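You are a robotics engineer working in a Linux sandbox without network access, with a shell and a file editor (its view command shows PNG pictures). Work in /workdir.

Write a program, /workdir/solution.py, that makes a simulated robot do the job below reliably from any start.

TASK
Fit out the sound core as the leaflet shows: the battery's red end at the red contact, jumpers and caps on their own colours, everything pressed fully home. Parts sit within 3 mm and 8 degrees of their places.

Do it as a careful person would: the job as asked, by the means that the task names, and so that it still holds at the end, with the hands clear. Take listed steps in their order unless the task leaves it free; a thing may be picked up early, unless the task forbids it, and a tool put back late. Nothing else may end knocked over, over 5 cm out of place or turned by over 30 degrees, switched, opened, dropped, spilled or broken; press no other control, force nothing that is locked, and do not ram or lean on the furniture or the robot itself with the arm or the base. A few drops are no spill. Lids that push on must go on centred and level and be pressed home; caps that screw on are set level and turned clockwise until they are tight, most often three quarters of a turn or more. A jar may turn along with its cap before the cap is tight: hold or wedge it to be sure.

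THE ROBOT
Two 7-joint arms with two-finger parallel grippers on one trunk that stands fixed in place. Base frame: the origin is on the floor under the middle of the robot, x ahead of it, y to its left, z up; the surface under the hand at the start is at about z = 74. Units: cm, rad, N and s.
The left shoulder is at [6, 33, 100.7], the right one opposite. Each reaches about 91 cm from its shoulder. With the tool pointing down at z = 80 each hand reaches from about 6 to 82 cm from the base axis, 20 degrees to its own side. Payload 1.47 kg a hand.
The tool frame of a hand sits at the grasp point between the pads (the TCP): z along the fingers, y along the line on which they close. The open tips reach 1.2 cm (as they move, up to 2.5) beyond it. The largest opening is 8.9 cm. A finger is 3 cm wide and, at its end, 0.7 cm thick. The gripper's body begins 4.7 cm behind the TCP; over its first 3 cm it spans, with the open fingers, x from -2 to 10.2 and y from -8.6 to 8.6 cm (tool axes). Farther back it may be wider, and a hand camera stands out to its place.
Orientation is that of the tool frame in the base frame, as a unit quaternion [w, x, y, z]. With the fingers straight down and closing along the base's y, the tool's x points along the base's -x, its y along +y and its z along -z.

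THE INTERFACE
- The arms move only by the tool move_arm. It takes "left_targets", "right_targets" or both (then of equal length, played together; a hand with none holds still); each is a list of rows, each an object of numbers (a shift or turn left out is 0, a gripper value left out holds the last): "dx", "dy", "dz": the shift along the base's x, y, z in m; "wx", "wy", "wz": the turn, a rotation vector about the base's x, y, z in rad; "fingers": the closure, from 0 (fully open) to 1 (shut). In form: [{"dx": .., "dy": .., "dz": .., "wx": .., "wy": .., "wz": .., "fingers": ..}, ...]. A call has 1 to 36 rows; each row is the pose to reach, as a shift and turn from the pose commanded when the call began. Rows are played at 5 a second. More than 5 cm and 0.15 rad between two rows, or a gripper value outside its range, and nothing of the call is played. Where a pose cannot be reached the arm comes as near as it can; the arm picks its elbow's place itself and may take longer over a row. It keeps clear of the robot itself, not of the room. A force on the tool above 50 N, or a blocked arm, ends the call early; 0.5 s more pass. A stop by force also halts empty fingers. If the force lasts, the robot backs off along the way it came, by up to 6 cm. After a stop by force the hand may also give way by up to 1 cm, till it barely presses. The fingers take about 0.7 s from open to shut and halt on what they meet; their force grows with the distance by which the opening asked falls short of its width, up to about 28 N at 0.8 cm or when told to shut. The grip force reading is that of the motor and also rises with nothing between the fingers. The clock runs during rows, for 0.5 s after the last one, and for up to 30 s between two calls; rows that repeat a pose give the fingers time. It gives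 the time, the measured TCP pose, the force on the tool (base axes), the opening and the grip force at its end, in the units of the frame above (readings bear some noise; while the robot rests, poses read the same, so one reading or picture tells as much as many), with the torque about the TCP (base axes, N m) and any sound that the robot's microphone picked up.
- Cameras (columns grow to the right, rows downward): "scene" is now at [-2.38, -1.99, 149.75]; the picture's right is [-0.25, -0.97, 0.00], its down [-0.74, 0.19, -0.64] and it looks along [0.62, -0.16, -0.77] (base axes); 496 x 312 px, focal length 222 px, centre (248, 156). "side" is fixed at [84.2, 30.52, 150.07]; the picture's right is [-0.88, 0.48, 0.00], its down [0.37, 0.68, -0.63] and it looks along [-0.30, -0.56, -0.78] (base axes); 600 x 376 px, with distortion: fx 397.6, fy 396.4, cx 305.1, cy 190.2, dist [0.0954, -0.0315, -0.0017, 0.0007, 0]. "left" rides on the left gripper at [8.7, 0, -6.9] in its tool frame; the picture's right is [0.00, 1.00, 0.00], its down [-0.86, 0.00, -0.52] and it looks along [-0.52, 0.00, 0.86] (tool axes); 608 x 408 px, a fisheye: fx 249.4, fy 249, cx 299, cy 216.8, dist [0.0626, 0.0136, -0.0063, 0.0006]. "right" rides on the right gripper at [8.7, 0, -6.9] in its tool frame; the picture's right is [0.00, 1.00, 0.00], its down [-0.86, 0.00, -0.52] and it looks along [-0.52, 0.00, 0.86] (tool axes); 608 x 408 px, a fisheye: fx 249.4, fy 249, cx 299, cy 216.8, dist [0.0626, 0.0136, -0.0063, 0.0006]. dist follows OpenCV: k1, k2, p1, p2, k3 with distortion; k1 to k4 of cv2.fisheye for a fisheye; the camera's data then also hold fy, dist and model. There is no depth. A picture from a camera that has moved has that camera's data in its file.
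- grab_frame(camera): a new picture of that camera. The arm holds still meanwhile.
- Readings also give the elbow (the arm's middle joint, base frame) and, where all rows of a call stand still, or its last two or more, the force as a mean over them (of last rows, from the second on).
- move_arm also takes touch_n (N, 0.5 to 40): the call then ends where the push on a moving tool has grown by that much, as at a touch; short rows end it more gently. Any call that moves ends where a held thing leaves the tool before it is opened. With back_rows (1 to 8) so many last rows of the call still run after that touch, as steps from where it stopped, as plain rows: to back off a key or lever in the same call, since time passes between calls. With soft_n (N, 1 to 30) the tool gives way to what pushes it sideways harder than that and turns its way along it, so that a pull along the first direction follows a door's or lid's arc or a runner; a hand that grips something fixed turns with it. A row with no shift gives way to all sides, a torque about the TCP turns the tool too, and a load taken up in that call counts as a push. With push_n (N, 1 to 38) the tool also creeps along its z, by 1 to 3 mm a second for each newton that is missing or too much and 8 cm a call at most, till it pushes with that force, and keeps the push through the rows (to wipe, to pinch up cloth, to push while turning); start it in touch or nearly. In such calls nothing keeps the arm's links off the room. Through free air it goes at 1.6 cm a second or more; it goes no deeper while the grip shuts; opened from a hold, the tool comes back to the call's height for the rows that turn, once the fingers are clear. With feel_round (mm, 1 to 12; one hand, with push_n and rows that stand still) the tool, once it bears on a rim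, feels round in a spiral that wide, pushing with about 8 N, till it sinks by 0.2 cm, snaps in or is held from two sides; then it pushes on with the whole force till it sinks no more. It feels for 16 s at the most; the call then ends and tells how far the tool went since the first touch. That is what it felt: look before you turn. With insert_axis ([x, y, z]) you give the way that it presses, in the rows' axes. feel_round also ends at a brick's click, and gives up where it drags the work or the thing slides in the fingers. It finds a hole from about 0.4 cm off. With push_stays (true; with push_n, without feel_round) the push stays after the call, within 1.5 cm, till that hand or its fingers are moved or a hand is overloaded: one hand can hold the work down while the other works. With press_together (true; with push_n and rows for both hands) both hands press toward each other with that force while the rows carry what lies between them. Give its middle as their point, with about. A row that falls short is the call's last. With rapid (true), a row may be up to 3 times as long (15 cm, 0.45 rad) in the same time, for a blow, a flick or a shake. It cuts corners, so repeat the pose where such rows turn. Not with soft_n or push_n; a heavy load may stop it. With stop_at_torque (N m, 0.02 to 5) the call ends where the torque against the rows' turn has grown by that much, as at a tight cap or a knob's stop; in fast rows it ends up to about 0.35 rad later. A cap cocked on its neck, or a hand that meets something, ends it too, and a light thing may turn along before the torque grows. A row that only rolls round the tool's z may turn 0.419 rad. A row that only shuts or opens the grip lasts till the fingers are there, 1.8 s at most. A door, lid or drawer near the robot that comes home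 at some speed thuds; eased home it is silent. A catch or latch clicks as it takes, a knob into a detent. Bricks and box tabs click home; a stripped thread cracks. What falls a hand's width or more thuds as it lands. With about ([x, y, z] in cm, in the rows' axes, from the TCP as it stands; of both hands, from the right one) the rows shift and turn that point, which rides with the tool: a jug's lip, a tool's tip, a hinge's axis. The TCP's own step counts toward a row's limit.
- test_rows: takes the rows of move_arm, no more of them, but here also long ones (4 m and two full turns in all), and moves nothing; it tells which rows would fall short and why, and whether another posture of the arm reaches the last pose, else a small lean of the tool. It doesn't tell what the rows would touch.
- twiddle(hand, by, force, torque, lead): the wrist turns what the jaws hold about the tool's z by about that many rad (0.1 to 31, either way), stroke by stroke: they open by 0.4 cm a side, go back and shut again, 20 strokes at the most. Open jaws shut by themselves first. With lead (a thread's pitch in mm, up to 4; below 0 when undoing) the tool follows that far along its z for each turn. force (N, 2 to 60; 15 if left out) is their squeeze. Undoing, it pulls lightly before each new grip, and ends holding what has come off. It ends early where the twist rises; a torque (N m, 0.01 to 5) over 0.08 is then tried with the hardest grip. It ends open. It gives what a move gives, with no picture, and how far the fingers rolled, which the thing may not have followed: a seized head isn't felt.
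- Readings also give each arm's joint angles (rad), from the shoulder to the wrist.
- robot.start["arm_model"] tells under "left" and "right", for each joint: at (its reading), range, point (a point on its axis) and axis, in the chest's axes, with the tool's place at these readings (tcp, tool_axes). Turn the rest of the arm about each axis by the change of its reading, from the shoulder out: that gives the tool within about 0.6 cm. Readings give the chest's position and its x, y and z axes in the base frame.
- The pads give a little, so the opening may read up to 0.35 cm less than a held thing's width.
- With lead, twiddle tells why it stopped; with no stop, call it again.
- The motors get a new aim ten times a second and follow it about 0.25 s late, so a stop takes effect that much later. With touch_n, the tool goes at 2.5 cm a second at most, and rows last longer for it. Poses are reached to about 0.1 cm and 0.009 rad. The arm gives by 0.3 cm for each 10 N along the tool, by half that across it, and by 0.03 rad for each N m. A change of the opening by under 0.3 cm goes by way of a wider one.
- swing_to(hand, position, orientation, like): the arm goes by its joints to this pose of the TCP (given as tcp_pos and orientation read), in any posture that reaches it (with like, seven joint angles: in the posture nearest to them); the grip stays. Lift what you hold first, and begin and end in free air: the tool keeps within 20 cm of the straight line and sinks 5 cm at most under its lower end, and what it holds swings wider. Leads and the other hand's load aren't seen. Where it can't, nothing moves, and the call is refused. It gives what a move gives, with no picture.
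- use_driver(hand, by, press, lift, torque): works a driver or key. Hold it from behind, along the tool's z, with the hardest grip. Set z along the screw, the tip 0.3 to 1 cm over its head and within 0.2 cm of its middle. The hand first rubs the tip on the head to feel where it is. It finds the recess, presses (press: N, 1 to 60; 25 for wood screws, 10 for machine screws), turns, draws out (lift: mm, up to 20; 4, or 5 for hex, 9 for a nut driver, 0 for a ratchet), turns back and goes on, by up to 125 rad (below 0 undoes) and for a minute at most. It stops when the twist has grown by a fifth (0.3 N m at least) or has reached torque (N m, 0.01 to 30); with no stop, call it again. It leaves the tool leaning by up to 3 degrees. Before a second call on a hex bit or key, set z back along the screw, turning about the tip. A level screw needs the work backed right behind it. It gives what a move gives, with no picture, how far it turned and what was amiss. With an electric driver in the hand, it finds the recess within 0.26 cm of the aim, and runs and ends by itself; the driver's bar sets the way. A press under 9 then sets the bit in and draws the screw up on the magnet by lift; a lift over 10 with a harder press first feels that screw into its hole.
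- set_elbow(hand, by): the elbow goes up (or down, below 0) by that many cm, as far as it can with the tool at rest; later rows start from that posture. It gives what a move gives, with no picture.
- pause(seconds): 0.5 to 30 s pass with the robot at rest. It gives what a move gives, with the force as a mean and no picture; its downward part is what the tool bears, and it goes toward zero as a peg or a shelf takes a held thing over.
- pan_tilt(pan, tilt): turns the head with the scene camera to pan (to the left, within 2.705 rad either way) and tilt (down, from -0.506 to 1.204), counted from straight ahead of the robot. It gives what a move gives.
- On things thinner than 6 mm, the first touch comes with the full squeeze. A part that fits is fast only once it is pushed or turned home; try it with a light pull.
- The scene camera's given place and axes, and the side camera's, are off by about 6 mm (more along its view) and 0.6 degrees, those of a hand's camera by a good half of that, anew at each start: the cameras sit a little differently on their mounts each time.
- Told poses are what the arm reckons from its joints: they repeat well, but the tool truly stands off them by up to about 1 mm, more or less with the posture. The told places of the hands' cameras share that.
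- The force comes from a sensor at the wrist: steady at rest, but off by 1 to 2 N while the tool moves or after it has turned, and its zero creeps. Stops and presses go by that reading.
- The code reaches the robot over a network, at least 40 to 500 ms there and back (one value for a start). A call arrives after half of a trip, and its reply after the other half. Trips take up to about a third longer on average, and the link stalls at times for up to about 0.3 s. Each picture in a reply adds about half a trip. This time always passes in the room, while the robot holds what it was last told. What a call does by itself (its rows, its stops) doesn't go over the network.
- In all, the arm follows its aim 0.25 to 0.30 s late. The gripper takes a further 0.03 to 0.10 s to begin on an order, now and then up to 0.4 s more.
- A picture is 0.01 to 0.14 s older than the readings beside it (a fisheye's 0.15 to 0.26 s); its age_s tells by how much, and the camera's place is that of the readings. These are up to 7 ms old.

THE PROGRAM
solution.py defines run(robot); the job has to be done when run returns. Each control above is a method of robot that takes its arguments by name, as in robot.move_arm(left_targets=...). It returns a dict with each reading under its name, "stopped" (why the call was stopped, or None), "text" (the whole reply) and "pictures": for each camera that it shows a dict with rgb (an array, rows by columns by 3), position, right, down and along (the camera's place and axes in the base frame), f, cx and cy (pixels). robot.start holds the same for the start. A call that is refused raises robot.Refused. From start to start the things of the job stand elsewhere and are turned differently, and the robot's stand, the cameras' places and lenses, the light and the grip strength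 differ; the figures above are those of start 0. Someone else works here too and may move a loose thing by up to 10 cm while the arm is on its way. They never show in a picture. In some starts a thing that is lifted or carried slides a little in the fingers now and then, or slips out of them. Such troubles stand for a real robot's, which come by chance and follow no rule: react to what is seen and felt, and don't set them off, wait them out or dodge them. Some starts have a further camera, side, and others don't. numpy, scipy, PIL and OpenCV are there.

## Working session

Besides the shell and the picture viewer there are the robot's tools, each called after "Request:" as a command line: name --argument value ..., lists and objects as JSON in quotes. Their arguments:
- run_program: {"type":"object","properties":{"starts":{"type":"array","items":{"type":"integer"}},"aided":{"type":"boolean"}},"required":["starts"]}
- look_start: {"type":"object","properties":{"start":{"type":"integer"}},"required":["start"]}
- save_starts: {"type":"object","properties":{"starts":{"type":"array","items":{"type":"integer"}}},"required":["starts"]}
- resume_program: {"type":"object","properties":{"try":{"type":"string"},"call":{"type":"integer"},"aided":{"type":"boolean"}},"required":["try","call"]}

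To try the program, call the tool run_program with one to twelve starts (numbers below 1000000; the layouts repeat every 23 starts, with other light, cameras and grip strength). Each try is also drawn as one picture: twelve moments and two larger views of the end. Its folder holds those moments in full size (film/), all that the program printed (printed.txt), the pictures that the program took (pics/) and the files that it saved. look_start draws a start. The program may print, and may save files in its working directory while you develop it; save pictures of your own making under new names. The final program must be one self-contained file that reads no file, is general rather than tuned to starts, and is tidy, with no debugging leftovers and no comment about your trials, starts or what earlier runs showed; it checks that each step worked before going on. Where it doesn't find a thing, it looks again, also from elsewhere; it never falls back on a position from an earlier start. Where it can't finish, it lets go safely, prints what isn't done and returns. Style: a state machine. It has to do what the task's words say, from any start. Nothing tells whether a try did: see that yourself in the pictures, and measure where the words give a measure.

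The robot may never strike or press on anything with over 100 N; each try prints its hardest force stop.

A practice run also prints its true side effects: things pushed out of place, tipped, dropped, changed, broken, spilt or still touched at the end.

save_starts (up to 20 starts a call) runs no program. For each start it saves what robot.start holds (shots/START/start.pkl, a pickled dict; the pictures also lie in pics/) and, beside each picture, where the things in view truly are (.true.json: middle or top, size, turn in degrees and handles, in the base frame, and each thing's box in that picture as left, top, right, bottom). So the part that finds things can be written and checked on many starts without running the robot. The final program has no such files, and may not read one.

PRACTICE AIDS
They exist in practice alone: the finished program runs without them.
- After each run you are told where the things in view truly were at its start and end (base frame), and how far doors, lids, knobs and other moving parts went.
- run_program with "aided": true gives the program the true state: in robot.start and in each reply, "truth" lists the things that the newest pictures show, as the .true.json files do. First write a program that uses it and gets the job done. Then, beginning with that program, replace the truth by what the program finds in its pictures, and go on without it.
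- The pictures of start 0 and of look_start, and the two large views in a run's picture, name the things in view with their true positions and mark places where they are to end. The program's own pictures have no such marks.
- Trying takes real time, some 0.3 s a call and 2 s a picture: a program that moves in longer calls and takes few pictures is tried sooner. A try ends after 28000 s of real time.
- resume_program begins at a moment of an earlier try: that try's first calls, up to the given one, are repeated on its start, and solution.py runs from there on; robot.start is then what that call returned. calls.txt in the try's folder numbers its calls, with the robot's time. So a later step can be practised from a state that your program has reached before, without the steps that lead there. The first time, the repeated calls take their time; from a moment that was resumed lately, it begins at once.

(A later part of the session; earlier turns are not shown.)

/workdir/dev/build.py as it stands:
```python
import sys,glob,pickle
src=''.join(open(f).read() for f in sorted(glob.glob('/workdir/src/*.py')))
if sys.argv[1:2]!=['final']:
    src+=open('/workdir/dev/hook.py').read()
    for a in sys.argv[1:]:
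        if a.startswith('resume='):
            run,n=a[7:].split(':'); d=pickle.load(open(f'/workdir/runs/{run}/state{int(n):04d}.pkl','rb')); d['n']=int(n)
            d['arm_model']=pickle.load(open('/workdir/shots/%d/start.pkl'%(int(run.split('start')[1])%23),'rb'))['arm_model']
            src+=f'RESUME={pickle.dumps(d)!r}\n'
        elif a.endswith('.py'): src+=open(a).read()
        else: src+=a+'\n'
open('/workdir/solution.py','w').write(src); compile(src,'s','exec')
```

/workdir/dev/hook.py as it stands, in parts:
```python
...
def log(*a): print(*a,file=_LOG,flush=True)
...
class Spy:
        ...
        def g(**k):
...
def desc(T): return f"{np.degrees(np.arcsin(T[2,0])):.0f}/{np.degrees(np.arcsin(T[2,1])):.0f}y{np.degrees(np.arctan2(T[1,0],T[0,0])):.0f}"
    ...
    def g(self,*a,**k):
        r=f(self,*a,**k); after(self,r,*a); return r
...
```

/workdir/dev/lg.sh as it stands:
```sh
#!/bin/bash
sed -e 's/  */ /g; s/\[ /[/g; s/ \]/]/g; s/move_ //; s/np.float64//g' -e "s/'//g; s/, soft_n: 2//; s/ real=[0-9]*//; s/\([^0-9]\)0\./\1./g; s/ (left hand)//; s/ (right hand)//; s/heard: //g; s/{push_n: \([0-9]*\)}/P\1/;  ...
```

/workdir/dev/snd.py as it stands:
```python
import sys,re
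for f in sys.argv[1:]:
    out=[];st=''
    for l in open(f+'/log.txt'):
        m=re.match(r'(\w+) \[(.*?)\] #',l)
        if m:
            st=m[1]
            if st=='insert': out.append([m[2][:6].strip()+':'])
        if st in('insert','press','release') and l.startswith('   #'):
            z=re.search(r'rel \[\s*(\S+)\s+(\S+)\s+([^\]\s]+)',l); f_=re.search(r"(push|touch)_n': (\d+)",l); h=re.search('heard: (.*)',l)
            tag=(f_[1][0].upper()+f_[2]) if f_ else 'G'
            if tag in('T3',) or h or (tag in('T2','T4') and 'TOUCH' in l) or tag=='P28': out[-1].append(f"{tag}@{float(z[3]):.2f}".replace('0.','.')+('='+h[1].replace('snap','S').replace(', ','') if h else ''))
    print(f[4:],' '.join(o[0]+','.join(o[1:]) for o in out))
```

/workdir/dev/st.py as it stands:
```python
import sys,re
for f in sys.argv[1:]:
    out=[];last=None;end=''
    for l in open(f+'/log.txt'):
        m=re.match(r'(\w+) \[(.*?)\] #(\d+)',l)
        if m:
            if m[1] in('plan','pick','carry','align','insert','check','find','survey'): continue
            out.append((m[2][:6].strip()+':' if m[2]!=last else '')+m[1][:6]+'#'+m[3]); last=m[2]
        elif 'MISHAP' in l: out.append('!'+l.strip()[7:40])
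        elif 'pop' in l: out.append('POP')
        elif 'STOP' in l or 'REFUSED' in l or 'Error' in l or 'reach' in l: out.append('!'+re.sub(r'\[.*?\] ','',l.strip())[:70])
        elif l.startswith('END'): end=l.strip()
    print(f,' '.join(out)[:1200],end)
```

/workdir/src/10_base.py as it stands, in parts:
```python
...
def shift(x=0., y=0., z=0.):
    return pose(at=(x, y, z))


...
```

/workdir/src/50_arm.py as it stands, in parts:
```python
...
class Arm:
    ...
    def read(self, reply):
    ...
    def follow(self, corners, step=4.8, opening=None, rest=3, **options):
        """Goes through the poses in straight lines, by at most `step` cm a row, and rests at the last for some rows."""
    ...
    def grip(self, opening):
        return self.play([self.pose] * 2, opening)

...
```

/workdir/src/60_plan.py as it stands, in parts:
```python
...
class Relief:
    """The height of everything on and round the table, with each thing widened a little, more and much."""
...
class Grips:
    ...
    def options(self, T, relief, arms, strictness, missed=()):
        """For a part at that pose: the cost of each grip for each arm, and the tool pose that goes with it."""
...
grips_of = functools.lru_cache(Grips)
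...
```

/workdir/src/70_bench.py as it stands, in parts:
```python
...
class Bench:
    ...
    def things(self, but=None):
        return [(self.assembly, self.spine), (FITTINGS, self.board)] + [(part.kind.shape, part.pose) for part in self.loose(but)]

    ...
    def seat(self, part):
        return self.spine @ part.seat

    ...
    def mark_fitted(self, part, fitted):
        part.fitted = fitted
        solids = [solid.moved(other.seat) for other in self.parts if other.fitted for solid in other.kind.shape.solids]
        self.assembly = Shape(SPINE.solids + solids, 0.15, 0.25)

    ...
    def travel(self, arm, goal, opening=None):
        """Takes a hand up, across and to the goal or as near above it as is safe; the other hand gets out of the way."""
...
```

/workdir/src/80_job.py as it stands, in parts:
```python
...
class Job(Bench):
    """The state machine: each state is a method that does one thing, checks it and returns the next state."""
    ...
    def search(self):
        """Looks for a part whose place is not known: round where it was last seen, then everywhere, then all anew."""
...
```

Request:
run_program --starts '[0,6,8,9,11,13,15,18]' --aided true

```text
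start 0: the program ran to its end; ended at 1157 s after 548 calls; force stops 0; side effects: none; picture: runs/019_start0/film.png
truly, at the start (base frame, cm): speaker middle [75.2, -5.6, 75.3], turned 176.0 degrees; lens block middle [46.7, -36.6, 75.3], turned 171.0 degrees; copper light module middle [46.9, -14.6, 75.2], turned 40.0 degrees; purple crystal middle [67.4, -32.9, 76.4], turned 143.0 degrees; crystal cage middle [46.1, -51.0, 75.9], turned -4.0 degrees; green battery middle [61.4, 13.0, 76.0], turned 36.0 degrees; battery clip middle [47.2, -3.1, 75.1], turned 143.0 degrees; battery clip middle [47.4, 10.2, 74.5], turned -112.0 degrees; sound card middle [51.1, -22.2, 76.0], turned 131.0 degrees; red jumper middle [66.6, 3.9, 76.1], turned -84.0 degrees; white jumper middle [65.8, 1.1, 76.1], turned -95.0 degrees; cutoff pin middle [69.7, -42.4, 76.1], turned -91.0 degrees; switch block middle [47.4, -43.0, 75.8], turned 50.0 degrees; orange button cap middle [42.7, -32.6, 74.6], turned 133.0 degrees; blue button cap middle [63.0, -34.2, 75.7], turned -141.0 degrees; core spine middle [60.8, -15.2, 76.2], turned -90.0 degrees
truly, at the end (base frame, cm): speaker middle [60.7, -1.3, 77.0], turned 91.0 degrees; lens block middle [61.0, -29.3, 77.0], turned -90.0 degrees; copper light module middle [61.0, -27.1, 76.9], turned 90.0 degrees; purple crystal middle [61.0, -23.7, 77.0], turned -150.0 degrees; crystal cage middle [61.0, -23.7, 77.7], turned 91.0 degrees; green battery middle [60.8, -5.9, 76.6], turned -89.0 degrees; battery clip middle [60.8, -4.0, 76.8], turned 91.0 degrees; battery clip middle [60.8, -7.8, 76.8], turned -90.0 degrees; sound card middle [60.8, -12.5, 76.6], turned -90.0 degrees; red jumper middle [60.8, -11.1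, 78.0], turned -89.0 degrees; white jumper middle [60.8, -13.9, 78.0], turned -90.0 degrees; cutoff pin middle [60.9, -16.3, 77.0], turned -105.0 degrees; switch block middle [60.9, -19.7, 76.8], turned -90.0 degrees; orange button cap middle [60.9, -18.6, 77.9], turned 136.0 degrees; blue button cap middle [60.9, -20.8, 77.9], turned -51.0 degrees
Not done: a part has not snapped home.

start 6: the program ran to its end; ended at 468 s after 209 calls; force stops 0; side effects: none; picture: runs/019_start6/film.png
truly, at the start (base frame, cm): speaker middle [52.3, 2.0, 76.4], turned 76.0 degrees; lens block middle [49.6, -27.5, 76.4], turned -92.0 degrees; copper light module middle [71.3, -53.7, 75.2], turned 98.0 degrees; purple crystal middle [56.2, -14.2, 76.4], turned 6.0 degrees; crystal cage middle [75.9, -41.4, 75.4], turned 90.0 degrees; green battery middle [53.6, 14.5, 76.0], turned 178.0 degrees; battery clip middle [52.6, -10.6, 76.2], turned -107.0 degrees; battery clip middle [64.4, 15.5, 76.2], turned -54.0 degrees; sound card middle [46.5, 4.5, 74.9], turned 84.0 degrees; red jumper middle [67.2, 5.1, 76.1], turned 135.0 degrees; white jumper middle [74.2, -1.3, 75.0], turned -13.0 degrees; cutoff pin middle [53.9, -38.4, 76.1], turned -60.0 degrees; switch block middle [74.9, -45.0, 75.1], turned -60.0 degrees; orange button cap middle [49.8, -40.6, 75.7], turned 40.0 degrees; blue button cap middle [62.9, -47.1, 75.7], turned -157.0 degrees; core spine middle [60.8, -15.2, 76.2], turned -90.0 degrees
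truly, at the end (base frame, cm): speaker middle [60.9, -1.4, 77.0], turned 91.0 degrees; lens block middle [49.6, -27.5, 76.4], turned -92.0 degrees; copper light module middle [71.3, -53.7, 75.2], turned 98.0 degrees; purple crystal middle [56.2, -14.2, 76.4], turned 6.0 degrees; crystal cage middle [75.9, -41.4, 75.4], turned 90.0 degrees; green battery middle [52.6, 41.0, 74.9], turned -179.0 degrees; battery clip middle [52.6, -10.6, 76.2], turned -107.0 degrees; battery clip middle [64.4, 15.5, 76.2], turned -54.0 degrees; sound card middle [41.8, 0.4, 74.9], turned 85.0 degrees; red jumper middle [67.2, 5.1, 76.1], turned 135.0 degrees; white jumper middle [74.2, -1.3, 75.0], turned -13.0 degrees; cutoff pin middle [53.9, -38.4, 76.1], turned -60.0 degrees; switch block middle [74.9, -45.0, 75.1], turned -60.0 degrees; orange button cap middle [49.8, -40.6, 75.7], turned 40.0 degrees; blue button cap middle [62.9, -47.1, 75.7], turned -157.0 degrees
Mishap: the right hand did not get to its goal.
Not done: the battery is not fitted.
Not done: the clip is not fitted.
Not done: the clip is not fitted.
Not done: the sound card is not fitted.
Not done: the switch block is not fitted.
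Not done: the red jumper is not fitted.
Not done: the white jumper is not fitted.
Not done: the cutoff pin is not fitted.
Not done: the orange cap is not fitted.
Not done: the blue cap is not fitted.
Not done: the crystal is not fitted.
Not done: the light module is not fitted.
Not done: the lens is not fitted.
Not done: the cage is not fitted.

start 8: the program ran to its end; ended at 742 s after 350 calls; force stops 0; side effects: none; picture: runs/019_start8/film.png
truly, at the start (base frame, cm): speaker middle [65.6, 24.1, 75.3], turned 100.0 degrees; lens block middle [55.4, -34.1, 76.4], turned 91.0 degrees; copper light module middle [72.1, -22.7, 76.3], turned -170.0 degrees; purple crystal middle [61.7, -32.5, 76.4], turned 2.0 degrees; crystal cage middle [72.6, -45.6, 77.0], turned -93.0 degrees; green battery middle [45.5, 10.4, 74.9], turned -147.0 degrees; battery clip middle [50.3, -1.6, 76.2], turned -19.0 degrees; battery clip middle [60.3, 11.1, 76.2], turned 136.0 degrees; sound card middle [66.8, -12.3, 76.0], turned -104.0 degrees; red jumper middle [68.7, 8.3, 76.1], turned 169.0 degrees; white jumper middle [68.3, -5.4, 76.1], turned -74.0 degrees; cutoff pin middle [71.8, 7.4, 76.1], turned 122.0 degrees; switch block middle [74.1, 2.4, 75.8], turned -137.0 degrees; orange button cap middle [51.1, -33.3, 75.7], turned -9.0 degrees; blue button cap middle [45.6, -42.1, 74.6], turned 150.0 degrees; core spine middle [60.8, -15.2, 76.2], turned -90.0 degrees
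truly, at the end (base frame, cm): speaker middle [60.8, -1.4, 77.0], turned 91.0 degrees; lens block middle [61.0, -29.3, 77.0], turned -90.0 degrees; copper light module middle [61.0, -27.1, 76.9], turned -90.0 degrees; purple crystal middle [60.9, -23.7, 77.0], turned 91.0 degrees; crystal cage middle [60.9, -23.8, 77.7], turned 1.0 degrees; green battery middle [60.8, -6.0, 76.6], turned -89.0 degrees; battery clip middle [60.8, -7.9, 76.8], turned -90.0 degrees; battery clip middle [60.8, -4.1, 76.8], turned 91.0 degrees; sound card middle [60.8, -12.6, 76.7], turned -90.0 degrees; red jumper middle [60.8, -11.2, 78.0], turned -90.0 degrees; white jumper middle [60.8, -14.0, 78.0], turned -90.0 degrees; cutoff pin middle [60.9, -16.4, 77.0], turned 89.0 degrees; switch block middle [60.9, -19.8, 76.9], turned -89.0 degrees; orange button cap middle [60.9, -18.7, 77.9], turned 81.0 degrees; blue button cap middle [60.9, -20.9, 77.9], turned -59.0 degrees
Mishap: the left hand did not get to its goal.

start 9: the program ran to its end; ended at 1404 s after 616 calls; force stops 0; side effects: none; picture: runs/019_start9/film.png
truly, at the start (base frame, cm): speaker middle [44.4, 24.6, 75.3], turned 51.0 degrees; lens block middle [46.1, -38.1, 75.3], turned 82.0 degrees; copper light module middle [75.3, -9.2, 75.2], turned 108.0 degrees; purple crystal middle [54.9, 4.8, 76.4], turned 155.0 degrees; crystal cage middle [49.5, -6.4, 77.0], turned 167.0 degrees; green battery middle [64.0, 24.3, 76.0], turned -12.0 degrees; battery clip middle [76.1, 27.5, 75.1], turned 42.0 degrees; battery clip middle [51.2, 11.5, 76.2], turned 100.0 degrees; sound card middle [59.1, 31.1, 75.2], turned -5.0 degrees; red jumper middle [67.5, 9.0, 76.1], turned -109.0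 degrees; white jumper middle [66.6, -1.5, 76.1], turned 84.0 degrees; cutoff pin middle [65.6, 13.4, 76.1], turned -176.0 degrees; switch block middle [49.1, 2.6, 76.2], turned -37.0 degrees; orange button cap middle [55.9, -30.7, 75.7], turned 87.0 degrees; blue button cap middle [76.3, -35.7, 74.6], turned -2.0 degrees; core spine middle [60.8, -5.2, 76.2], turned -90.0 degrees
truly, at the end (base frame, cm): speaker middle [60.8, 8.6, 77.0], turned 90.0 degrees; lens block middle [60.9, -19.3, 77.0], turned 90.0 degrees; copper light module middle [60.9, -17.1, 76.9], turned 90.0 degrees; purple crystal middle [60.9, -13.8, 77.0], turned -150.0 degrees; crystal cage middle [60.9, -13.8, 77.7], turned -149.0 degrees; green battery middle [60.9, 4.0, 76.6], turned -90.0 degrees; battery clip middle [60.9, 2.1, 76.8], turned -90.0 degrees; battery clip middle [60.9, 5.9, 76.8], turned 90.0 degrees; sound card middle [60.8, -2.6, 76.6], turned -90.0 degrees; red jumper middle [60.8, -1.2, 78.0], turned -90.0 degrees; white jumper middle [60.8, -4.0, 78.0], turned 90.0 degrees; cutoff pin middle [60.9, -6.4, 77.0], turned 63.0 degrees; switch block middle [60.9, -9.8, 76.8], turned -90.0 degrees; orange button cap middle [60.9, -8.7, 77.9], turned 178.0 degrees; blue button cap middle [60.9, -10.9, 77.9], turned 86.0 degrees
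Not done: a part has not snapped home.

start 11: the program ran to its end; ended at 827 s after 400 calls; force stops 0; side effects: none; picture: runs/019_start11/film.png
truly, at the start (base frame, cm): speaker middle [71.9, -3.8, 76.4], turned -98.0 degrees; lens block middle [71.3, -42.5, 76.4], turned 2.0 degrees; copper light module middle [53.9, -18.3, 76.3], turned 8.0 degrees; purple crystal middle [43.6, -25.4, 75.3], turned 7.0 degrees; crystal cage middle [75.8, -13.9, 75.4], turned 90.0 degrees; green battery middle [60.7, 18.3, 76.0], turned 154.0 degrees; battery clip middle [50.7, -11.6, 76.2], turned -28.0 degrees; battery clip middle [49.2, 25.8, 75.4], turned 48.0 degrees; sound card middle [75.9, 15.0, 74.9], turned -149.0 degrees; red jumper middle [72.5, 21.6, 76.1], turned 17.0 degrees; white jumper middle [75.1, 6.0, 74.6], turned 116.0 degrees; cutoff pin middle [76.2, -40.0, 75.0], turned -17.0 degrees; switch block middle [57.3, 9.7, 76.2], turned -170.0 degrees; orange button cap middle [58.6, -27.9, 75.7], turned -81.0 degrees; blue button cap middle [66.1, -40.5, 75.7], turned -106.0 degrees; core spine middle [60.8, -10.2, 76.2], turned -90.0 degrees
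truly, at the end (base frame, cm): speaker middle [60.8, 3.6, 77.0], turned -90.0 degrees; lens block middle [60.9, -24.3, 77.0], turned 90.0 degrees; copper light module middle [60.9, -22.1, 76.9], turned 90.0 degrees; purple crystal middle [60.9, -18.7, 77.0], turned 91.0 degrees; crystal cage middle [60.9, -18.7, 77.7], turned -169.0 degrees; green battery middle [60.8, -0.9, 76.6], turned -89.0 degrees; battery clip middle [60.8, -2.8, 76.8], turned -90.0 degrees; battery clip middle [60.8, 1.0, 76.8], turned -90.0 degrees; sound card middle [60.9, -7.5, 76.7], turned -90.0 degrees; red jumper middle [60.9, -6.1, 78.0], turned 90.0 degrees; white jumper middle [60.9, -8.9, 78.0], turned -90.0 degrees; cutoff pin middle [60.9, -11.4, 77.1], turned -60.0 degrees; switch block middle [60.9, -14.7, 76.9], turned -90.0 degrees; orange button cap middle [60.9, -13.6, 77.9], turned -50.0 degrees; blue button cap middle [60.9, -15.8, 77.9], turned -16.0 degrees

start 13: the program ran to its end; ended at 834 s after 360 calls; force stops 0; side effects: none; picture: runs/019_start13/film.png
truly, at the start (base frame, cm): speaker middle [75.0, -0.6, 74.6], turned 91.0 degrees; lens block middle [48.9, -41.3, 76.4], turned -27.0 degrees; copper light module middle [49.7, -51.8, 75.0], turned -135.0 degrees; purple crystal middle [72.1, -8.8, 76.4], turned 171.0 degrees; crystal cage middle [72.0, -52.5, 75.9], turned 90.0 degrees; green battery middle [45.1, 8.0, 74.9], turned 155.0 degrees; battery clip middle [61.8, 22.5, 75.1], turned 92.0 degrees; battery clip middle [45.6, -19.3, 75.1], turned 132.0 degrees; sound card middle [73.4, -28.4, 75.9], turned -13.0 degrees; red jumper middle [68.8, 4.5, 76.1], turned -126.0 degrees; white jumper middle [67.6, -7.5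, 76.1], turned 47.0 degrees; cutoff pin middle [70.3, 11.1, 76.1], turned 171.0 degrees; switch block middle [72.5, -17.7, 76.2], turned 32.0 degrees; orange button cap middle [41.7, -33.3, 74.6], turned 119.0 degrees; blue button cap middle [54.6, -52.1, 74.6], turned -70.0 degrees; core spine middle [60.8, -15.2, 76.2], turned -90.0 degrees
truly, at the end (base frame, cm): speaker middle [60.9, -1.4, 77.0], turned -90.0 degrees; lens block middle [60.9, -29.4, 77.0], turned 90.0 degrees; copper light module middle [60.9, -27.2, 76.9], turned 90.0 degrees; purple crystal middle [60.9, -23.8, 77.0], turned -150.0 degrees; crystal cage middle [60.9, -23.8, 77.7], turned -179.0 degrees; green battery middle [60.9, -6.0, 76.6], turned -90.0 degrees; battery clip middle [60.9, -7.9, 76.8], turned 90.0 degrees; battery clip middle [60.9, -4.1, 76.8], turned 90.0 degrees; sound card middle [60.9, -12.6, 76.7], turned -90.0 degrees; red jumper middle [60.9, -11.2, 78.0], turned -90.0 degrees; white jumper middle [60.9, -14.0, 78.0], turned 90.0 degrees; cutoff pin middle [60.9, -16.4, 77.2], turned 53.0 degrees; switch block middle [60.9, -19.8, 76.9], turned -90.0 degrees; orange button cap middle [60.9, -18.7, 77.9], turned 105.0 degrees; blue button cap middle [60.9, -20.9, 77.9], turned 35.0 degrees

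start 15: the program ran to its end; ended at 1373 s after 656 calls; force stops 0; side effects: none; picture: runs/019_start15/film.png
truly, at the start (base frame, cm): speaker middle [55.5, -2.6, 76.4], turned -29.0 degrees; lens block middle [61.2, -10.1, 76.4], turned 149.0 degrees; copper light module middle [56.0, -19.9, 76.3], turned -106.0 degrees; purple crystal middle [62.1, -26.7, 76.4], turned -123.0 degrees; crystal cage middle [80.7, -14.6, 75.4], turned -89.0 degrees; green battery middle [50.4, 28.6, 74.9], turned -142.0 degrees; battery clip middle [50.1, -1.0, 75.1], turned -143.0 degrees; battery clip middle [65.6, 13.1, 76.2], turned -86.0 degrees; sound card middle [75.9, 31.2, 75.5], turned 99.0 degrees; red jumper middle [70.7, 21.8, 76.1], turned -128.0 degrees; white jumper middle [70.4, 14.2, 76.1], turned -95.0 degrees; cutoff pin middle [54.7, 2.4, 76.1], turned 147.0 degrees; switch block middle [79.2, -6.9, 75.6], turned 90.0 degrees; orange button cap middle [51.8, -32.7, 74.6], turned 126.0 degrees; blue button cap middle [64.7, -34.3, 75.7], turned 23.0 degrees; core spine middle [65.8, -5.2, 76.2], turned -90.0 degrees
truly, at the end (base frame, cm): speaker middle [65.8, 8.6, 77.0], turned -90.0 degrees; lens block middle [65.9, -19.3, 77.0], turned -90.0 degrees; copper light module middle [65.9, -17.1, 76.9], turned -90.0 degrees; purple crystal middle [65.9, -13.8, 77.0], turned -29.0 degrees; crystal cage middle [65.9, -13.8, 77.7], turned 77.0 degrees; green battery middle [65.9, 4.0, 76.6], turned -90.0 degrees; battery clip middle [65.9, 2.1, 76.8], turned 90.0 degrees; battery clip middle [65.9, 5.9, 76.8], turned -91.0 degrees; sound card middle [65.8, -2.6, 76.6], turned -90.0 degrees; red jumper middle [65.8, -1.2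, 78.0], turned -90.0 degrees; white jumper middle [65.8, -4.0, 78.0], turned -89.0 degrees; cutoff pin middle [65.9, -6.4, 77.0], turned 163.0 degrees; switch block middle [65.8, -9.8, 76.8], turned -90.0 degrees; orange button cap middle [65.8, -8.7, 77.9], turned -146.0 degrees; blue button cap middle [65.8, -10.9, 77.9], turned 111.0 degrees
Mishap: the light module has slid in the fingers.
Not done: a part has not snapped home.

start 18: the program ran to its end; ended at 731 s after 374 calls; force stops 0; side effects: none; picture: runs/019_start18/film.png
truly, at the start (base frame, cm): speaker middle [75.3, -15.6, 76.4], turned 108.0 degrees; lens block middle [76.4, -36.9, 76.4], turned 38.0 degrees; copper light module middle [49.1, -36.6, 75.2], turned 149.0 degrees; purple crystal middle [60.5, -52.6, 75.3], turned 62.0 degrees; crystal cage middle [49.4, -24.4, 75.9], turned 11.0 degrees; green battery middle [44.9, 9.0, 74.9], turned -74.0 degrees; battery clip middle [55.2, 17.7, 76.2], turned -64.0 degrees; battery clip middle [79.4, 10.4, 75.3], turned 77.0 degrees; sound card middle [56.6, -2.6, 76.0], turned -3.0 degrees; red jumper middle [76.2, 4.5, 76.1], turned -72.0 degrees; white jumper middle [80.6, -0.3, 75.0], turned -21.0 degrees; cutoff pin middle [72.7, -36.6, 76.1], turned -96.0 degrees; switch block middle [52.1, -44.4, 75.5], turned 97.0 degrees; orange button cap middle [57.2, -28.8, 75.7], turned -85.0 degrees; blue button cap middle [69.8, -40.5, 75.7], turned -134.0 degrees
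truly, at the end (base frame, cm): speaker middle [65.8, -1.4, 77.0], turned 90.0 degrees; lens block middle [65.9, -29.3, 77.0], turned 91.0 degrees; copper light module middle [65.9, -27.1, 76.9], turned 90.0 degrees; purple crystal middle [65.9, -23.7, 77.0], turned 154.0 degrees; crystal cage middle [65.9, -23.8, 77.7], turned 75.0 degrees; green battery middle [65.8, -6.0, 76.6], turned -90.0 degrees; battery clip middle [65.8, -7.9, 76.8], turned -90.0 degrees; battery clip middle [65.8, -4.1, 76.8], turned 91.0 degrees; sound card middle [65.9, -12.6, 76.7], turned -90.0 degrees; red jumper middle [65.9, -11.2, 78.0], turned -89.0 degrees; white jumper middle [65.9, -14.0, 78.0], turned -90.0 degrees; cutoff pin middle [65.9, -16.4, 77.1], turned -80.0 degrees; switch block middle [65.9, -19.8, 76.9], turned -90.0 degrees; orange button cap middle [65.9, -18.7, 77.9], turned -40.0 degrees; blue button cap middle [65.9, -20.9, 77.9], turned -44.0 degrees
Mishap: the orange cap has slid in the fingers.
```

```bash
cd /workdir/runs; python ../dev/st.py 019_* | sed 's/review#[0-9]* /r /g' | cut -c1-900;  python ../dev/snd.py 019_start{0,9,15}
```

```text
019_start0 POP white:relatc#180 orange:relatc#230 POP blue c:relatc#262 :r POP r r r finish#546 END 548 real=1948 cpu=108
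019_start11 clip:set_do#91 inspec#93 set_do#112 inspec#114 sound:set_do#157 inspec#159 white:set_do#217 inspec#219 cutoff:inspec#243 cage:set_do#359 inspec#361 :r r r r finish#398 END 400 real=1408 cpu=154
019_start13 speake:inspec#46 set_do#59 inspec#61 light:set_do#280 inspec#282 :r r r r finish#358 END 360 real=1339 cpu=119
019_start15 batter:tamp#84 POP switch:set_do#157 inspec#159 red ju:relatc#206 POP white:relatc#239 cutoff:inspec#258 orange:relatc#304 blue c:relatc#335 POP !the light module has slid in the  light:recove#370 put_ba#371 set_do#373 inspec#375 cage:set_do#422 inspec#424 :r r r r finish#654 END 656 real=2343 cpu=130
019_start18 clip:set_do#90 inspec#92 set_do#106 inspec#108 white:inspec#190 !the orange cap has slid in the fi orange:recove#237 put_ba#238 set_do#240 inspec#242 POP relatc#269 :r r r r finish#372 END 374 real=1264 cpu=120
019_start6 !#68 move_ {} F o 0.0  STOP stopped in row 1 (right hand): the held thi !the right hand did not get to its batter:recove#68 search#70 search#76 search#102 search#128 search#156 search#182 search#208 finish#208 END 209 real=850 cpu=145
019_start8 !#149 move_ {} F o 0.0  STOP stopped in row 7 (left hand): the held thi !the left hand did not get to its  red ju:recove#149 search#151 blue c:set_do#238 inspec#240 :r r r r finish#348 END 350 real=1294 cpu=115
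019_start9 batter:inspec#66 search#71 POP sound:set_do#144 inspec#146 red ju:relatc#212 POP white:relatc#246 cutoff:inspec#262 POP orange:relatc#305 POP blue c:relatc#334 :r POP r r r finish#614 END 616 real=2303 cpu=137
start0 speake:T3@.06 batter:T3@.55,P13@-.15=S clip:T3@.05=S clip:T3@.05=S sound:T3@.06=S switch:T3@-.01=S red ju:T3@.06=S white:T3@.02=S,G@.10=poppop cutoff:T3@.70,P9@.06=S orange:T3@.17,P11@.04=S blue c:T3@.10=S,P11@-.01=S crysta:T3@-.04 light:T3@-.05 lens:T3@.02 cage:T3@.02,P5@-.07=S
start9 speake:T3@-.06 batter:T3@1.26,P16@.00=S clip:T3@.03=S clip:T3@.11,P7@-.03=S,G@-.02=pop sound:T3@.12=S switch:T3@-.00=S red ju:T3@.05=S white:T3@.10=S,P11@.02=pop cutoff:T3@.61,P11@-.01=S orange:T3@.17,P9@.04=Spop blue c:T3@.16=S,P11@.01=S crysta:T3@.11 light:T3@-.03 lens:T3@.02 cage:T3@.00=S
start15 speake:T3@-.04 batter:T3@.63 clip:T3@.05=S,G@-.10=pop clip:T3@.10=S sound:T3@.08=S switch:T3@.04,P5@-.06=S red ju:T3@.04=S white:T3@.07=S cutoff:T3@.63,P9@.07=S orange:T3@.25,P9@.13=S blue c:T3@.25,P9@.12=S crysta:T3@.02 light:T3@.01 lens:T3@.01 cage:T3@.05=S
```

```bash
cd /workdir/runs; L(){ bash ../dev/lg.sh $1/log.txt | awk "/$2/{p=1} /$3/{p=0} p" | grep -v -E "^carry|^pick|^align|hover|T4 F|T5 F|spine a" | cut -c1-130; echo; }; L 019_start0 '^plan .white' '^plan .cutoff'; L 019_start9 '^insert .battery' '^(plan|inspect) .sound';  L 019_start15 '^insert .battery' '^(plan|inspect) .sound'
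```

```text
plan [white jumper] #165 t=374
 right 1.2 -0/-0y-5 > -0/0y-0 True
 #170 G F [.2 -.2 .1] o 1.2 
 #174 hold q.22 slide .05 [.04 -.02 .03] true [.17 .03 .08] 1
insert [white jumper] #174 t=395
 #176 T3 F [-.3 .2 -1.3] o 1.2 rel [-.01 . .02] .3d TOUCH snap
 #177 G F [.4 . .1] o 1.81 rel [. .04 .1] .3d pop, pop
check [white jumper] #177 t=402
 #180 seated q.25 h.06 true [-.01 .15 .04] -90.0 0
relatch [white jumper] #180 t=405
 #182 T3 F [-.1 -.3 .5] o .0 rel [.05 .02 1.45] .2d TOUCH snap
 #186 T3 F [. -.3 .6] o .0 rel [.04 .05 1.46] .3d TOUCH
 #187 P4 F [-.1 -1.1 3.5] o .0 rel [.03 .05 1.44] .3d 
 #188 P7 F [-1.2 -1.7 6.8] o .0 rel [.02 .08 1.43] .2d 

insert [battery] #91 t=235
 #93 T3 F [.5 .9 -.3] o 1.79 rel [-.1 .04 1.26] .2d TOUCH
 #94 P5 F [-.1 2.4 -.5] o 1.79 rel [-.14 -.04 .68] .2d 
 #95 P7 F [1. .4 4.] o 1.79 rel [-.17 .03 .49] .5d 
 #96 P9 F [-1.1 1.6 8.3] o 1.79 rel [-.17 .04 .45] .6d 
 #97 P11 F [.3 1. 9.6] o 1.79 rel [-.17 .02 .4] .7d 
 #98 P13 F [-.3 1. 11.1] o 1.79 rel [-.15 .01 .09] .8d 
 #99 P16 F [-1.9 .7 14.8] o 1.79 rel [-.16 .04 .] .8d snap
 #100 G F [-.3 -.8 .6] o 2.4 rel [-.16 .05 -.01] .7d 
check [battery] #100 t=254
 #104 seated q.66 h.15 true [.02 .05 .17] -90.0 10
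plan [clip] #104 t=258
 right 2.72 0/-0y99 > -0/0y90 True
 #109 G F [.1 -.1 .6] o 2.69 
 #113 hold q.29 slide .01 [. .01 .] true [. .05 -.03] 0
insert [clip] #113 t=280
 #115 T3 F [.1 .1 .5] o 2.69 rel [-.02 .03 .03] .2d TOUCH snap
 #116 G F [.2 .1 .1] o 3.33 rel [-.02 .03 .03] .2d 
check [clip] #116 t=288
 #119 seated q.38 h.00 true [. .04 -.01] 90.0 0
plan [clip] #119 t=292
 left 2.72 0/-0y42 > -0/-0y-90 True
 #124 G F [-.1 .2 .1] o 2.69 
 #129 hold q.37 slide -.03 [-.02 . -.02] true [.07 -.02 -.04] 0
insert [clip] #129 t=317
 #131 T3 F [.1 .1 .3] o 2.69 rel [.05 . .11] .3d TOUCH
 #132 P5 F [-.4 .6 4.4] o 2.69 rel [.06 .04 .08] .4d 
 #133 P7 F [-2.3 1.8 6.4] o 2.69 rel [.03 -.01 -.03] .2d snap
 #134 G F [. . .1] o 3.33 rel [.02 -.01 -.02] .2d pop
check [clip] #134 t=330
 #137 seated q.50 h.03 true [.07 .07 .03] -91.0 1

insert [battery] #71 t=161
 #73 T3 F [-.4 .6 .7] o 1.76 rel [. .04 .63] .1d TOUCH
 #74 P5 F [-1.8 -1. 4.4] o 1.76 rel [-.01 .05 .59] .1d 
 #75 P7 F [-1.4 -1.4 7.2] o 1.76 rel [.01 .05 .56] .2d 
 #76 P9 F [-1.3 -.3 7.9] o 1.76 rel [.01 .05 .54] .3d 
 #77 P11 F [-2.4 -1.1 10.1] o 1.76 rel [-.02 .05 .43] .4d 
 #78 P13 F [-1.4 .3 11.2] o 1.76 rel [-.02 .01 .2] .6d 
 #79 P16 F [-1.9 -.7 15.4] o 1.76 rel [-.01 .01 .17] .9d 
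 #80 G F [.1 .1 .7] o 2.37 rel [.03 . .18] .9d 
check [battery] #80 t=181
 #84 seated q.66 h-.01 true [.08 -.03 .27] -90.0 20
tamp [battery] #84 t=185
 #86 swing {hand: right} F [-.3 .4 .4] o 2.37 q [-.17 .95 .9 1.37 -.28 .83 -1.02] > [.36 .63 -.02 1.43 .59 .98 -1.36] 
 #89 T3 F [.2 .1 .5] o .0 rel [.04 .01 .19] .4d TOUCH
 #90 P7 F [.5 .7 5.7] o .0 rel [.07 .21 .14] .6d snap
check [battery] #92 t=206
 #94 seated q.70 h.02 true [-.11 -.02 .22] -90.0 35
plan [clip] #94 t=208
 left 2.72 -0/0y-85 > 0/-0y-90 True
 #98 G F [. . .1] o 2.67 
 #102 hold q.33 slide -.02 [-.01 -.01 -.01] true [-.13 . -.11] 0
insert [clip] #102 t=222
 #104 T3 F [-.5 .4 2.6] o 2.67 rel [.01 .03 .05] .5d snap
 #105 G F [-.2 . -.2] o 3.32 rel [.09 -.02 -.1] .5d pop
check [clip] #105 t=230
 #108 seated q.55 h.03 true [-.02 -.06 .18] -91.0 1
plan [clip] #108 t=233
 left 2.72 -0/0y38 > 0/-0y-90 True
 #113 G F [. .1 .2] o 2.67 
 #118 hold q.35 slide .06 [.04 -.05 .04] true [-.16 .01 .04] 0
insert [clip] #118 t=254
 #120 T3 F [.1 .1 .3] o 2.67 rel [.07 .03 .1] .6d TOUCH snap
 #121 P5 F [.7 -.9 3.8] o 2.67 rel [.07 .04 .1] .5d 
 #122 P7 F [-.2 -.3 6.4] o 2.67 rel [.06 .04 .1] .5d 
 #123 P9 F [-1.5 .6 9.2] o 2.67 rel [.07 .04 .1] .5d 
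 #124 P11 F [-2.3 1.1 10.8] o 2.67 rel [.07 .05 .09] .5d 
 #125 G F [. . .] o 3.32 rel [.08 .05 .1] .5d 
check [clip] #125 t=269
 #129 seated q.47 h-.01 true [-.12 -.03 .08] 89.0 0
```

```bash
cd /workdir; cat > dev/exp5.py <<'E'
# pull tests on fitted parts
def seat_grip(self,part):
    was=part.fitted; self.mark_fitted(part,False); part.pose=self.seat(part); g=grips_of(part.kind)
    relief=Relief(self.board,self.things(part)); self.mark_fitted(part,was)
    c,t=g.options(self.seat(part),relief,self.arms,3.); c=c+g.costs
    if not np.isfinite(c).any(): return None
    ch=np.unravel_index(c.argmin(),c.shape); return self.arms[ch[0]],g.widths[ch[1]],t(*ch)
def rel(self,tag):
    a=self.arm; log('     ',tag,'z %.3f'%(a.pose-self.home)[2,3],'F',a.force,a.opening,re.findall(r'heard:.*',a.reply['text']))
def tug(self,part,hard=False):
    self.part=part; g=seat_grip(self,part); log('TUG',part.name,part.seat[0,3],g and (g[1],desc(g[2])))
    if not g: return
    arm,w,tool=g; self.home=tool; self.travel(arm,tool,w+.5); arm.follow([shift(z=1.5)@tool,tool],.5,rest=1,touch_n=4); arm.grip(0); rel(self,'grip')
    n=len(arm.sounds)
    for k in range(14 if hard else 3):
        arm.robot.r.pause(seconds=.5) if 0 else None
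        arm.read(arm.robot.r.move_arm(**{arm.hand+'_targets':[{'dz':.0012 if k else .0012}]*3})); rel(self,'up')
        if len(arm.sounds)>n: break
    for k in range(20):
        arm.read(arm.robot.r.move_arm(**{arm.hand+'_targets':[{'dz':-.0012}]*3})); rel(self,'down')
        if arm.force[2]>4: break
    arm.grip(w+.5); rel(self,'open'); self.travel(arm,arm.pose)
def poke(self):
    for i,h in PLAN: tug(self,self.parts[i],h)
    return self.finish
Job.poke=poke; Job.choose=poke
E
sed -n '106,109p' runs/019_start15/calls.txt; python dev/build.py resume=019_start15:108 dev/exp5.py "PLAN=[(2,0),(1,0),(2,1),(2,0)]"
```

```text
106 231.3 s move_arm
107 232.9 s move_arm
108 233.1 s grab_frame
109 237.8 s move_arm
```

Request:
resume_program --try "019_start15" --call 107 --aided true

```text
start 15: the program ran to its end; ended at 358 s after 83 calls; force stops 0; side effects: none; picture: runs/020_start15/film.png
truly, at the start (base frame, cm): speaker middle [55.5, -2.6, 76.4], turned -29.0 degrees; lens block middle [61.2, -10.1, 76.4], turned 149.0 degrees; copper light module middle [56.0, -19.9, 76.3], turned -106.0 degrees; purple crystal middle [62.1, -26.7, 76.4], turned -123.0 degrees; crystal cage middle [80.7, -14.6, 75.4], turned -89.0 degrees; green battery middle [50.4, 28.6, 74.9], turned -142.0 degrees; battery clip middle [50.1, -1.0, 75.1], turned -143.0 degrees; battery clip middle [65.6, 13.1, 76.2], turned -86.0 degrees; sound card middle [75.9, 31.2, 75.5], turned 99.0 degrees; red jumper middle [70.7, 21.8, 76.1], turned -128.0 degrees; white jumper middle [70.4, 14.2, 76.1], turned -95.0 degrees; cutoff pin middle [54.7, 2.4, 76.1], turned 147.0 degrees; switch block middle [79.2, -6.9, 75.6], turned 90.0 degrees; orange button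 cap middle [51.8, -32.7, 74.6], turned 126.0 degrees; blue button cap middle [64.7, -34.3, 75.7], turned 23.0 degrees; core spine middle [65.8, -5.2, 76.2], turned -90.0 degrees
truly, at the end (base frame, cm): speaker middle [66.0, 8.6, 77.0], turned -91.0 degrees; lens block middle [61.2, -10.1, 76.4], turned 149.0 degrees; copper light module middle [56.0, -19.9, 76.3], turned -106.0 degrees; purple crystal middle [62.1, -26.7, 76.4], turned -123.0 degrees; crystal cage middle [80.7, -14.6, 75.4], turned -89.0 degrees; green battery middle [65.9, 3.9, 76.7], turned -91.0 degrees; battery clip middle [50.1, -1.0, 75.1], turned -143.0 degrees; battery clip middle [66.0, 5.8, 76.8], turned -91.0 degrees; sound card middle [75.9, 31.3, 75.5], turned 99.0 degrees; red jumper middle [70.7, 21.8, 76.1], turned -128.0 degrees; white jumper middle [70.4, 14.2, 76.1], turned -95.0 degrees; cutoff pin middle [54.7, 2.4, 76.1], turned 147.0 degrees; switch block middle [79.3, -6.9, 75.6], turned 90.0 degrees; orange button cap middle [51.8, -32.7, 74.6], turned 126.0 degrees; blue button cap middle [64.7, -34.3, 75.7], turned 23.0 degrees
Not done: the clip is not fitted.
Not done: the sound card is not fitted.
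Not done: the switch block is not fitted.
Not done: the red jumper is not fitted.
Not done: the white jumper is not fitted.
Not done: the cutoff pin is not fitted.
Not done: the orange cap is not fitted.
Not done: the blue cap is not fitted.
Not done: the crystal is not fitted.
Not done: the light module is not fitted.
Not done: the lens is not fitted.
Not done: the cage is not fitted.
```

```bash
cd /workdir/runs; cat > ../dev/tg.sh <<'E'
bash /workdir/dev/lg.sh $1/log.txt | grep -v '^ #' | sed -e 's/ F \[[^ ]* [^ ]* \([^ ]*\)\] [0-9.]*/ \1N/; s/ z / /; s/\[\]//' | tr '\n' ';' | sed 's/TUG/\nTUG/g' | cut -c1-1500
E
bash ../dev/tg.sh 020_start15
```

```text
/workdir/runs/020_start15 None;poke  #108 t=233;
TUG clip -11.08 ((2.72), 0/-0y-90); grip -.039 .N [snap]; up .011 -1.2N ; up .171 -1.6N ; up .321 -1.5N ; down .131 -1.6N ; down .051 -1.5N ; down -.039 -.4N ; down -.049 2.1N ; down -.059 4.N ; down -.059 5.5N ; open -.049 .N ;
TUG battery -9.18 ((1.8), 30/0y-90); grip .004 .8N ; up .014 -.2N ; up .064 -1.5N ; up .184 -1.5N ; down .194 -.7N ; down .064 -.8N ; down .024 1.4N ; down .014 2.2N ; down .014 4.9N ; open .014 .1N ;
TUG clip -11.08 ((2.72), 0/-0y-90); grip -.009 .3N ; up .091 -1.1N ; up .230 -1.3N ; up .310 -1.3N ; up .440 -1.5N ; up .490 -1.5N ; up .660 -1.5N ; up .810 -1.4N ; up .920 -1.6N ; up 1.040 -1.4N ; up 1.160 -1.4N ; up 1.280 -1.4N ; up 1.370 -1.5N ; up 1.530 -1.3N ; up 1.680 -1.3N ; down 1.510 -1.3N ; down 1.350 -1.4N ; down 1.290 -1.3N ; down 1.160 -1.3N ; down 1.010 -1.1N ; down .910 -1.2N ; down .770 -1.2N ; down .720 -1.1N ; down .560 -1.3N ; down .420 -1.3N ; down .330 -1.4N ; down .201 -.8N ; down .081 -.9N ; down .031 .3N ; down .021 2.3N ; down .021 4.1N ; open .021 .N ;
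TUG clip -11.08 ((2.72), 0/-0y-90); grip -.060 .1N ; up .030 -1.N ; up .150 -1.5N ; up .290 -1.5N ; down .120 -1.5N ; down .060 -1.3N ; down -.040 -.5N ; down -.040 2.2N ; down -.050 3.8N ; down -.050 5.4N ; open -.050 .1N ;finish [clip] #134 t=354;END 135 cpu=3;
```

```bash
cd /workdir/runs; cat > ../dev/snd2.py <<'E'
import sys,re
for f in sys.argv[1:]:
    out=[];st='';pt='';bal=0
    for l in open(f+'/log.txt'):
        m=re.match(r'(\w+) \[(.*?)\] #',l)
        if m: st,pt=m[1],m[2][:6].strip()
        h=re.search('heard: (.*)',l)
        if h:
            z=re.search(r'rel \[\s*(\S+)\s+(\S+)\s+([^\]\s]+)',l); f_=re.search(r"(push|touch)_n': (\d+)",l); n=re.search(r'#(\d+)',l)[1]
            tag=(f_[1][0].upper()+f_[2]) if f_ else 'G'; bal+=h[1].count('snap')-h[1].count('pop')
            out.append(f"{pt}{'' if st=='insert' else '/'+st[:4]+'#'+n}:{tag}@{float(z[3]) if z else 9:.2f}={h[1].replace('snap','S').replace(', ','+')}".replace('0.','.'))
    print(f[4:],bal,' '.join(out))
E
python ../dev/snd2.py 019_start{0,9,15,18}
```

```text
start0 9 batter:P13@-.15=S clip:T3@.05=S clip:T3@.05=S sound:T3@.06=S switch:T3@-.01=S red ju:T3@.06=S white:T3@.02=S white:G@.10=pop+pop white/rela#182:T3@1.45=S cutoff:P9@.06=S orange:P11@.04=S orange/rela#241:P7@.46=pop blue c:T3@.10=S blue c:P11@-.01=S cage:P5@-.07=S /revi#383:P11@.01=pop
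start9 9 batter:P16@.00=S clip:T3@.03=S clip:P7@-.03=S clip:G@-.02=pop sound:T3@.12=S switch:T3@-.00=S red ju:T3@.05=S white:T3@.10=S white:P11@.02=pop cutoff:P11@-.01=S orange:P9@.04=S+pop orange/rela#307:T3@.09=S orange/rela#313:P7@.57=pop blue c:T3@.16=S blue c:P11@.01=S cage:T3@.00=S /revi#449:P11@.02=pop /revi#480:P5@-.13=S
start15 9 batter/tamp#90:P7@.14=S clip:T3@.05=S clip:G@-.10=pop clip:T3@.10=S sound:T3@.08=S switch:P5@-.06=S red ju:T3@.04=S red ju/rela#217:P7@1.45=pop white:T3@.07=S cutoff:P9@.07=S orange:P9@.13=S blue c:P9@.12=S blue c/rela#339:P7@.53=pop cage:T3@.05=S /revi#513:T3@.10=S
start18 11 batter:P13@-.09=S clip:P5@-.07=S clip:T3@.02=S sound:T3@.05=S switch:P5@-.05=S red ju:T3@-.00=S white:T3@.09=S cutoff:P11@-.04=S orange:P11@.03=S+pop orange/rela#271:T3@.06=S blue c:P11@-.00=S cage:P5@-.04=S
```

```bash
cd /workdir/runs; for s in 15 0; do bash ../dev/lg.sh 019_start$s/log.txt | awk '/^review/{p=1} p' | grep -E "T3|P[0-9]" | sed -e 's/F \[[^ ]* [^ ]* \([^ ]*\)\] o [0-9.]* rel \[[^ ]* [^ ]* \([^ ]*\)\] [0-9.]*d/\2/; s/TOUCH//; s/ #[0-9]* P/P/; s/ #\([0-9]*\) T3/\n\1/' | tr -d '\n' | sed 's/ \([0-9][0-9][0-9]\) / | \1 /g; s/P\([0-9]*\) /P\1@/g' | sed 's/\([0-9][0-9][0-9]\) /\n\1 /g' | head -24 | cut -c1-90; echo; done
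```

```text
456 1.37 P5@1.36 P8@1.39 P11@1.37 | 
464 .49 P5@.48 P8@.47 P11@.46 | 
472 .06 P5@.05 P8@.03 P11@.02 | 
480 .1 P5@.08 P8@.06 P11@.05 | 
488 .09 P5@.07 P8@.05 P11@.04 | 
496 .08 P5@.08 P8@.06 P11@.05 | 
505 .1 P5@.07 P8@.03 P11@.02 | 
513 .1  snap
517 .1 P5@.1 P8@.07 P11@.07 | 
526 .02 P5@.01 P8@.01 P11@. | 
534 .05 P5@.05 P8@.05 P11@.04 | 
542 1.39 P5@1.37 P8@1.35 P11@1.34 P14@1.34 | 
551 .48 P5@.46 P8@.45 P11@.45 P14@.44 | 
560 .08 P5@.06 P8@.04 P11@.03 P14@.01 | 
569 .09 P5@.07 P8@.05 P11@.04 P14@.03 | 
578 .1 P5@.06 P8@.04 P11@.03 P14@.02 | 
587 .11 P5@.05 P8@.04 P11@.03 P14@.02 | 
597 .04 P5@.01 P8@.01 P11@. P14@. | 
606 .09 P5@.08 P8@.07 P11@.07 P14@.06 | 
615 .1 P5@.09 P8@.08 P11@.08 P14@.08 | 
625 .03 P5@.02 P8@.03 P11@.02 P14@.02 | 
634 .04 P5@.03 P8@.03 P11@.02 P14@.03 


348 1.37 P5@1.34 P8@1.33 P11@1.32 | 
356 .5 P5@.49 P8@.48 P11@.48 | 
364 .01 P5@-.01 P8@-.03 P11@-.04 | 
372 .04 P5@.01 P8@. P11@-.01 | 
380 .09 P5@.08 P8@.07 P11@.01 pop
388 .09 P5@.07 P8@.06 P11@.04 | 
396 -.1 P5@-.11 P8@-.11 P11@-.12 | 
404 -.03 P5@-.04 P8@-.09 P11@-.1 | 
412 -.07 P5@-.08 P8@-.09 P11@-.09 | 
420 .01 P5@. P8@-.01 P11@-.01 | 
428 .04 P5@.03 P8@.03 P11@.02 | 
436 1.37 P5@1.35 P8@1.32 P11@1.31 P14@1.3 | 
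445 .49 P5@.46 P8@.44 P11@.44 P14@.43 | 
454 .03 P5@-.01 P8@-.03 P11@-.04 P14@-.05 | 
463 .04 P5@.02 P8@. P11@-.01 P14@-.02 | 
472 .06 P5@.06 P8@.05 P11@.03 P14@.02 | 
481 .08 P5@.06 P8@.05 P11@.03 P14@.02 | 
490 -.13 P5@-.11 P8@-.12 P11@-.13 P14@-.13 | 
499 -.06 P5@-.08 P8@-.09 P11@-.09 P14@-.11 | 
508 -.05 P5@-.06 P8@-.06 P11@-.05 P14@-.06 | 
517 .01 P5@.01 P8@. P11@. P14@. | 
526 .04 P5@.03 P8@.03 P11@.02 P14@.02 
```

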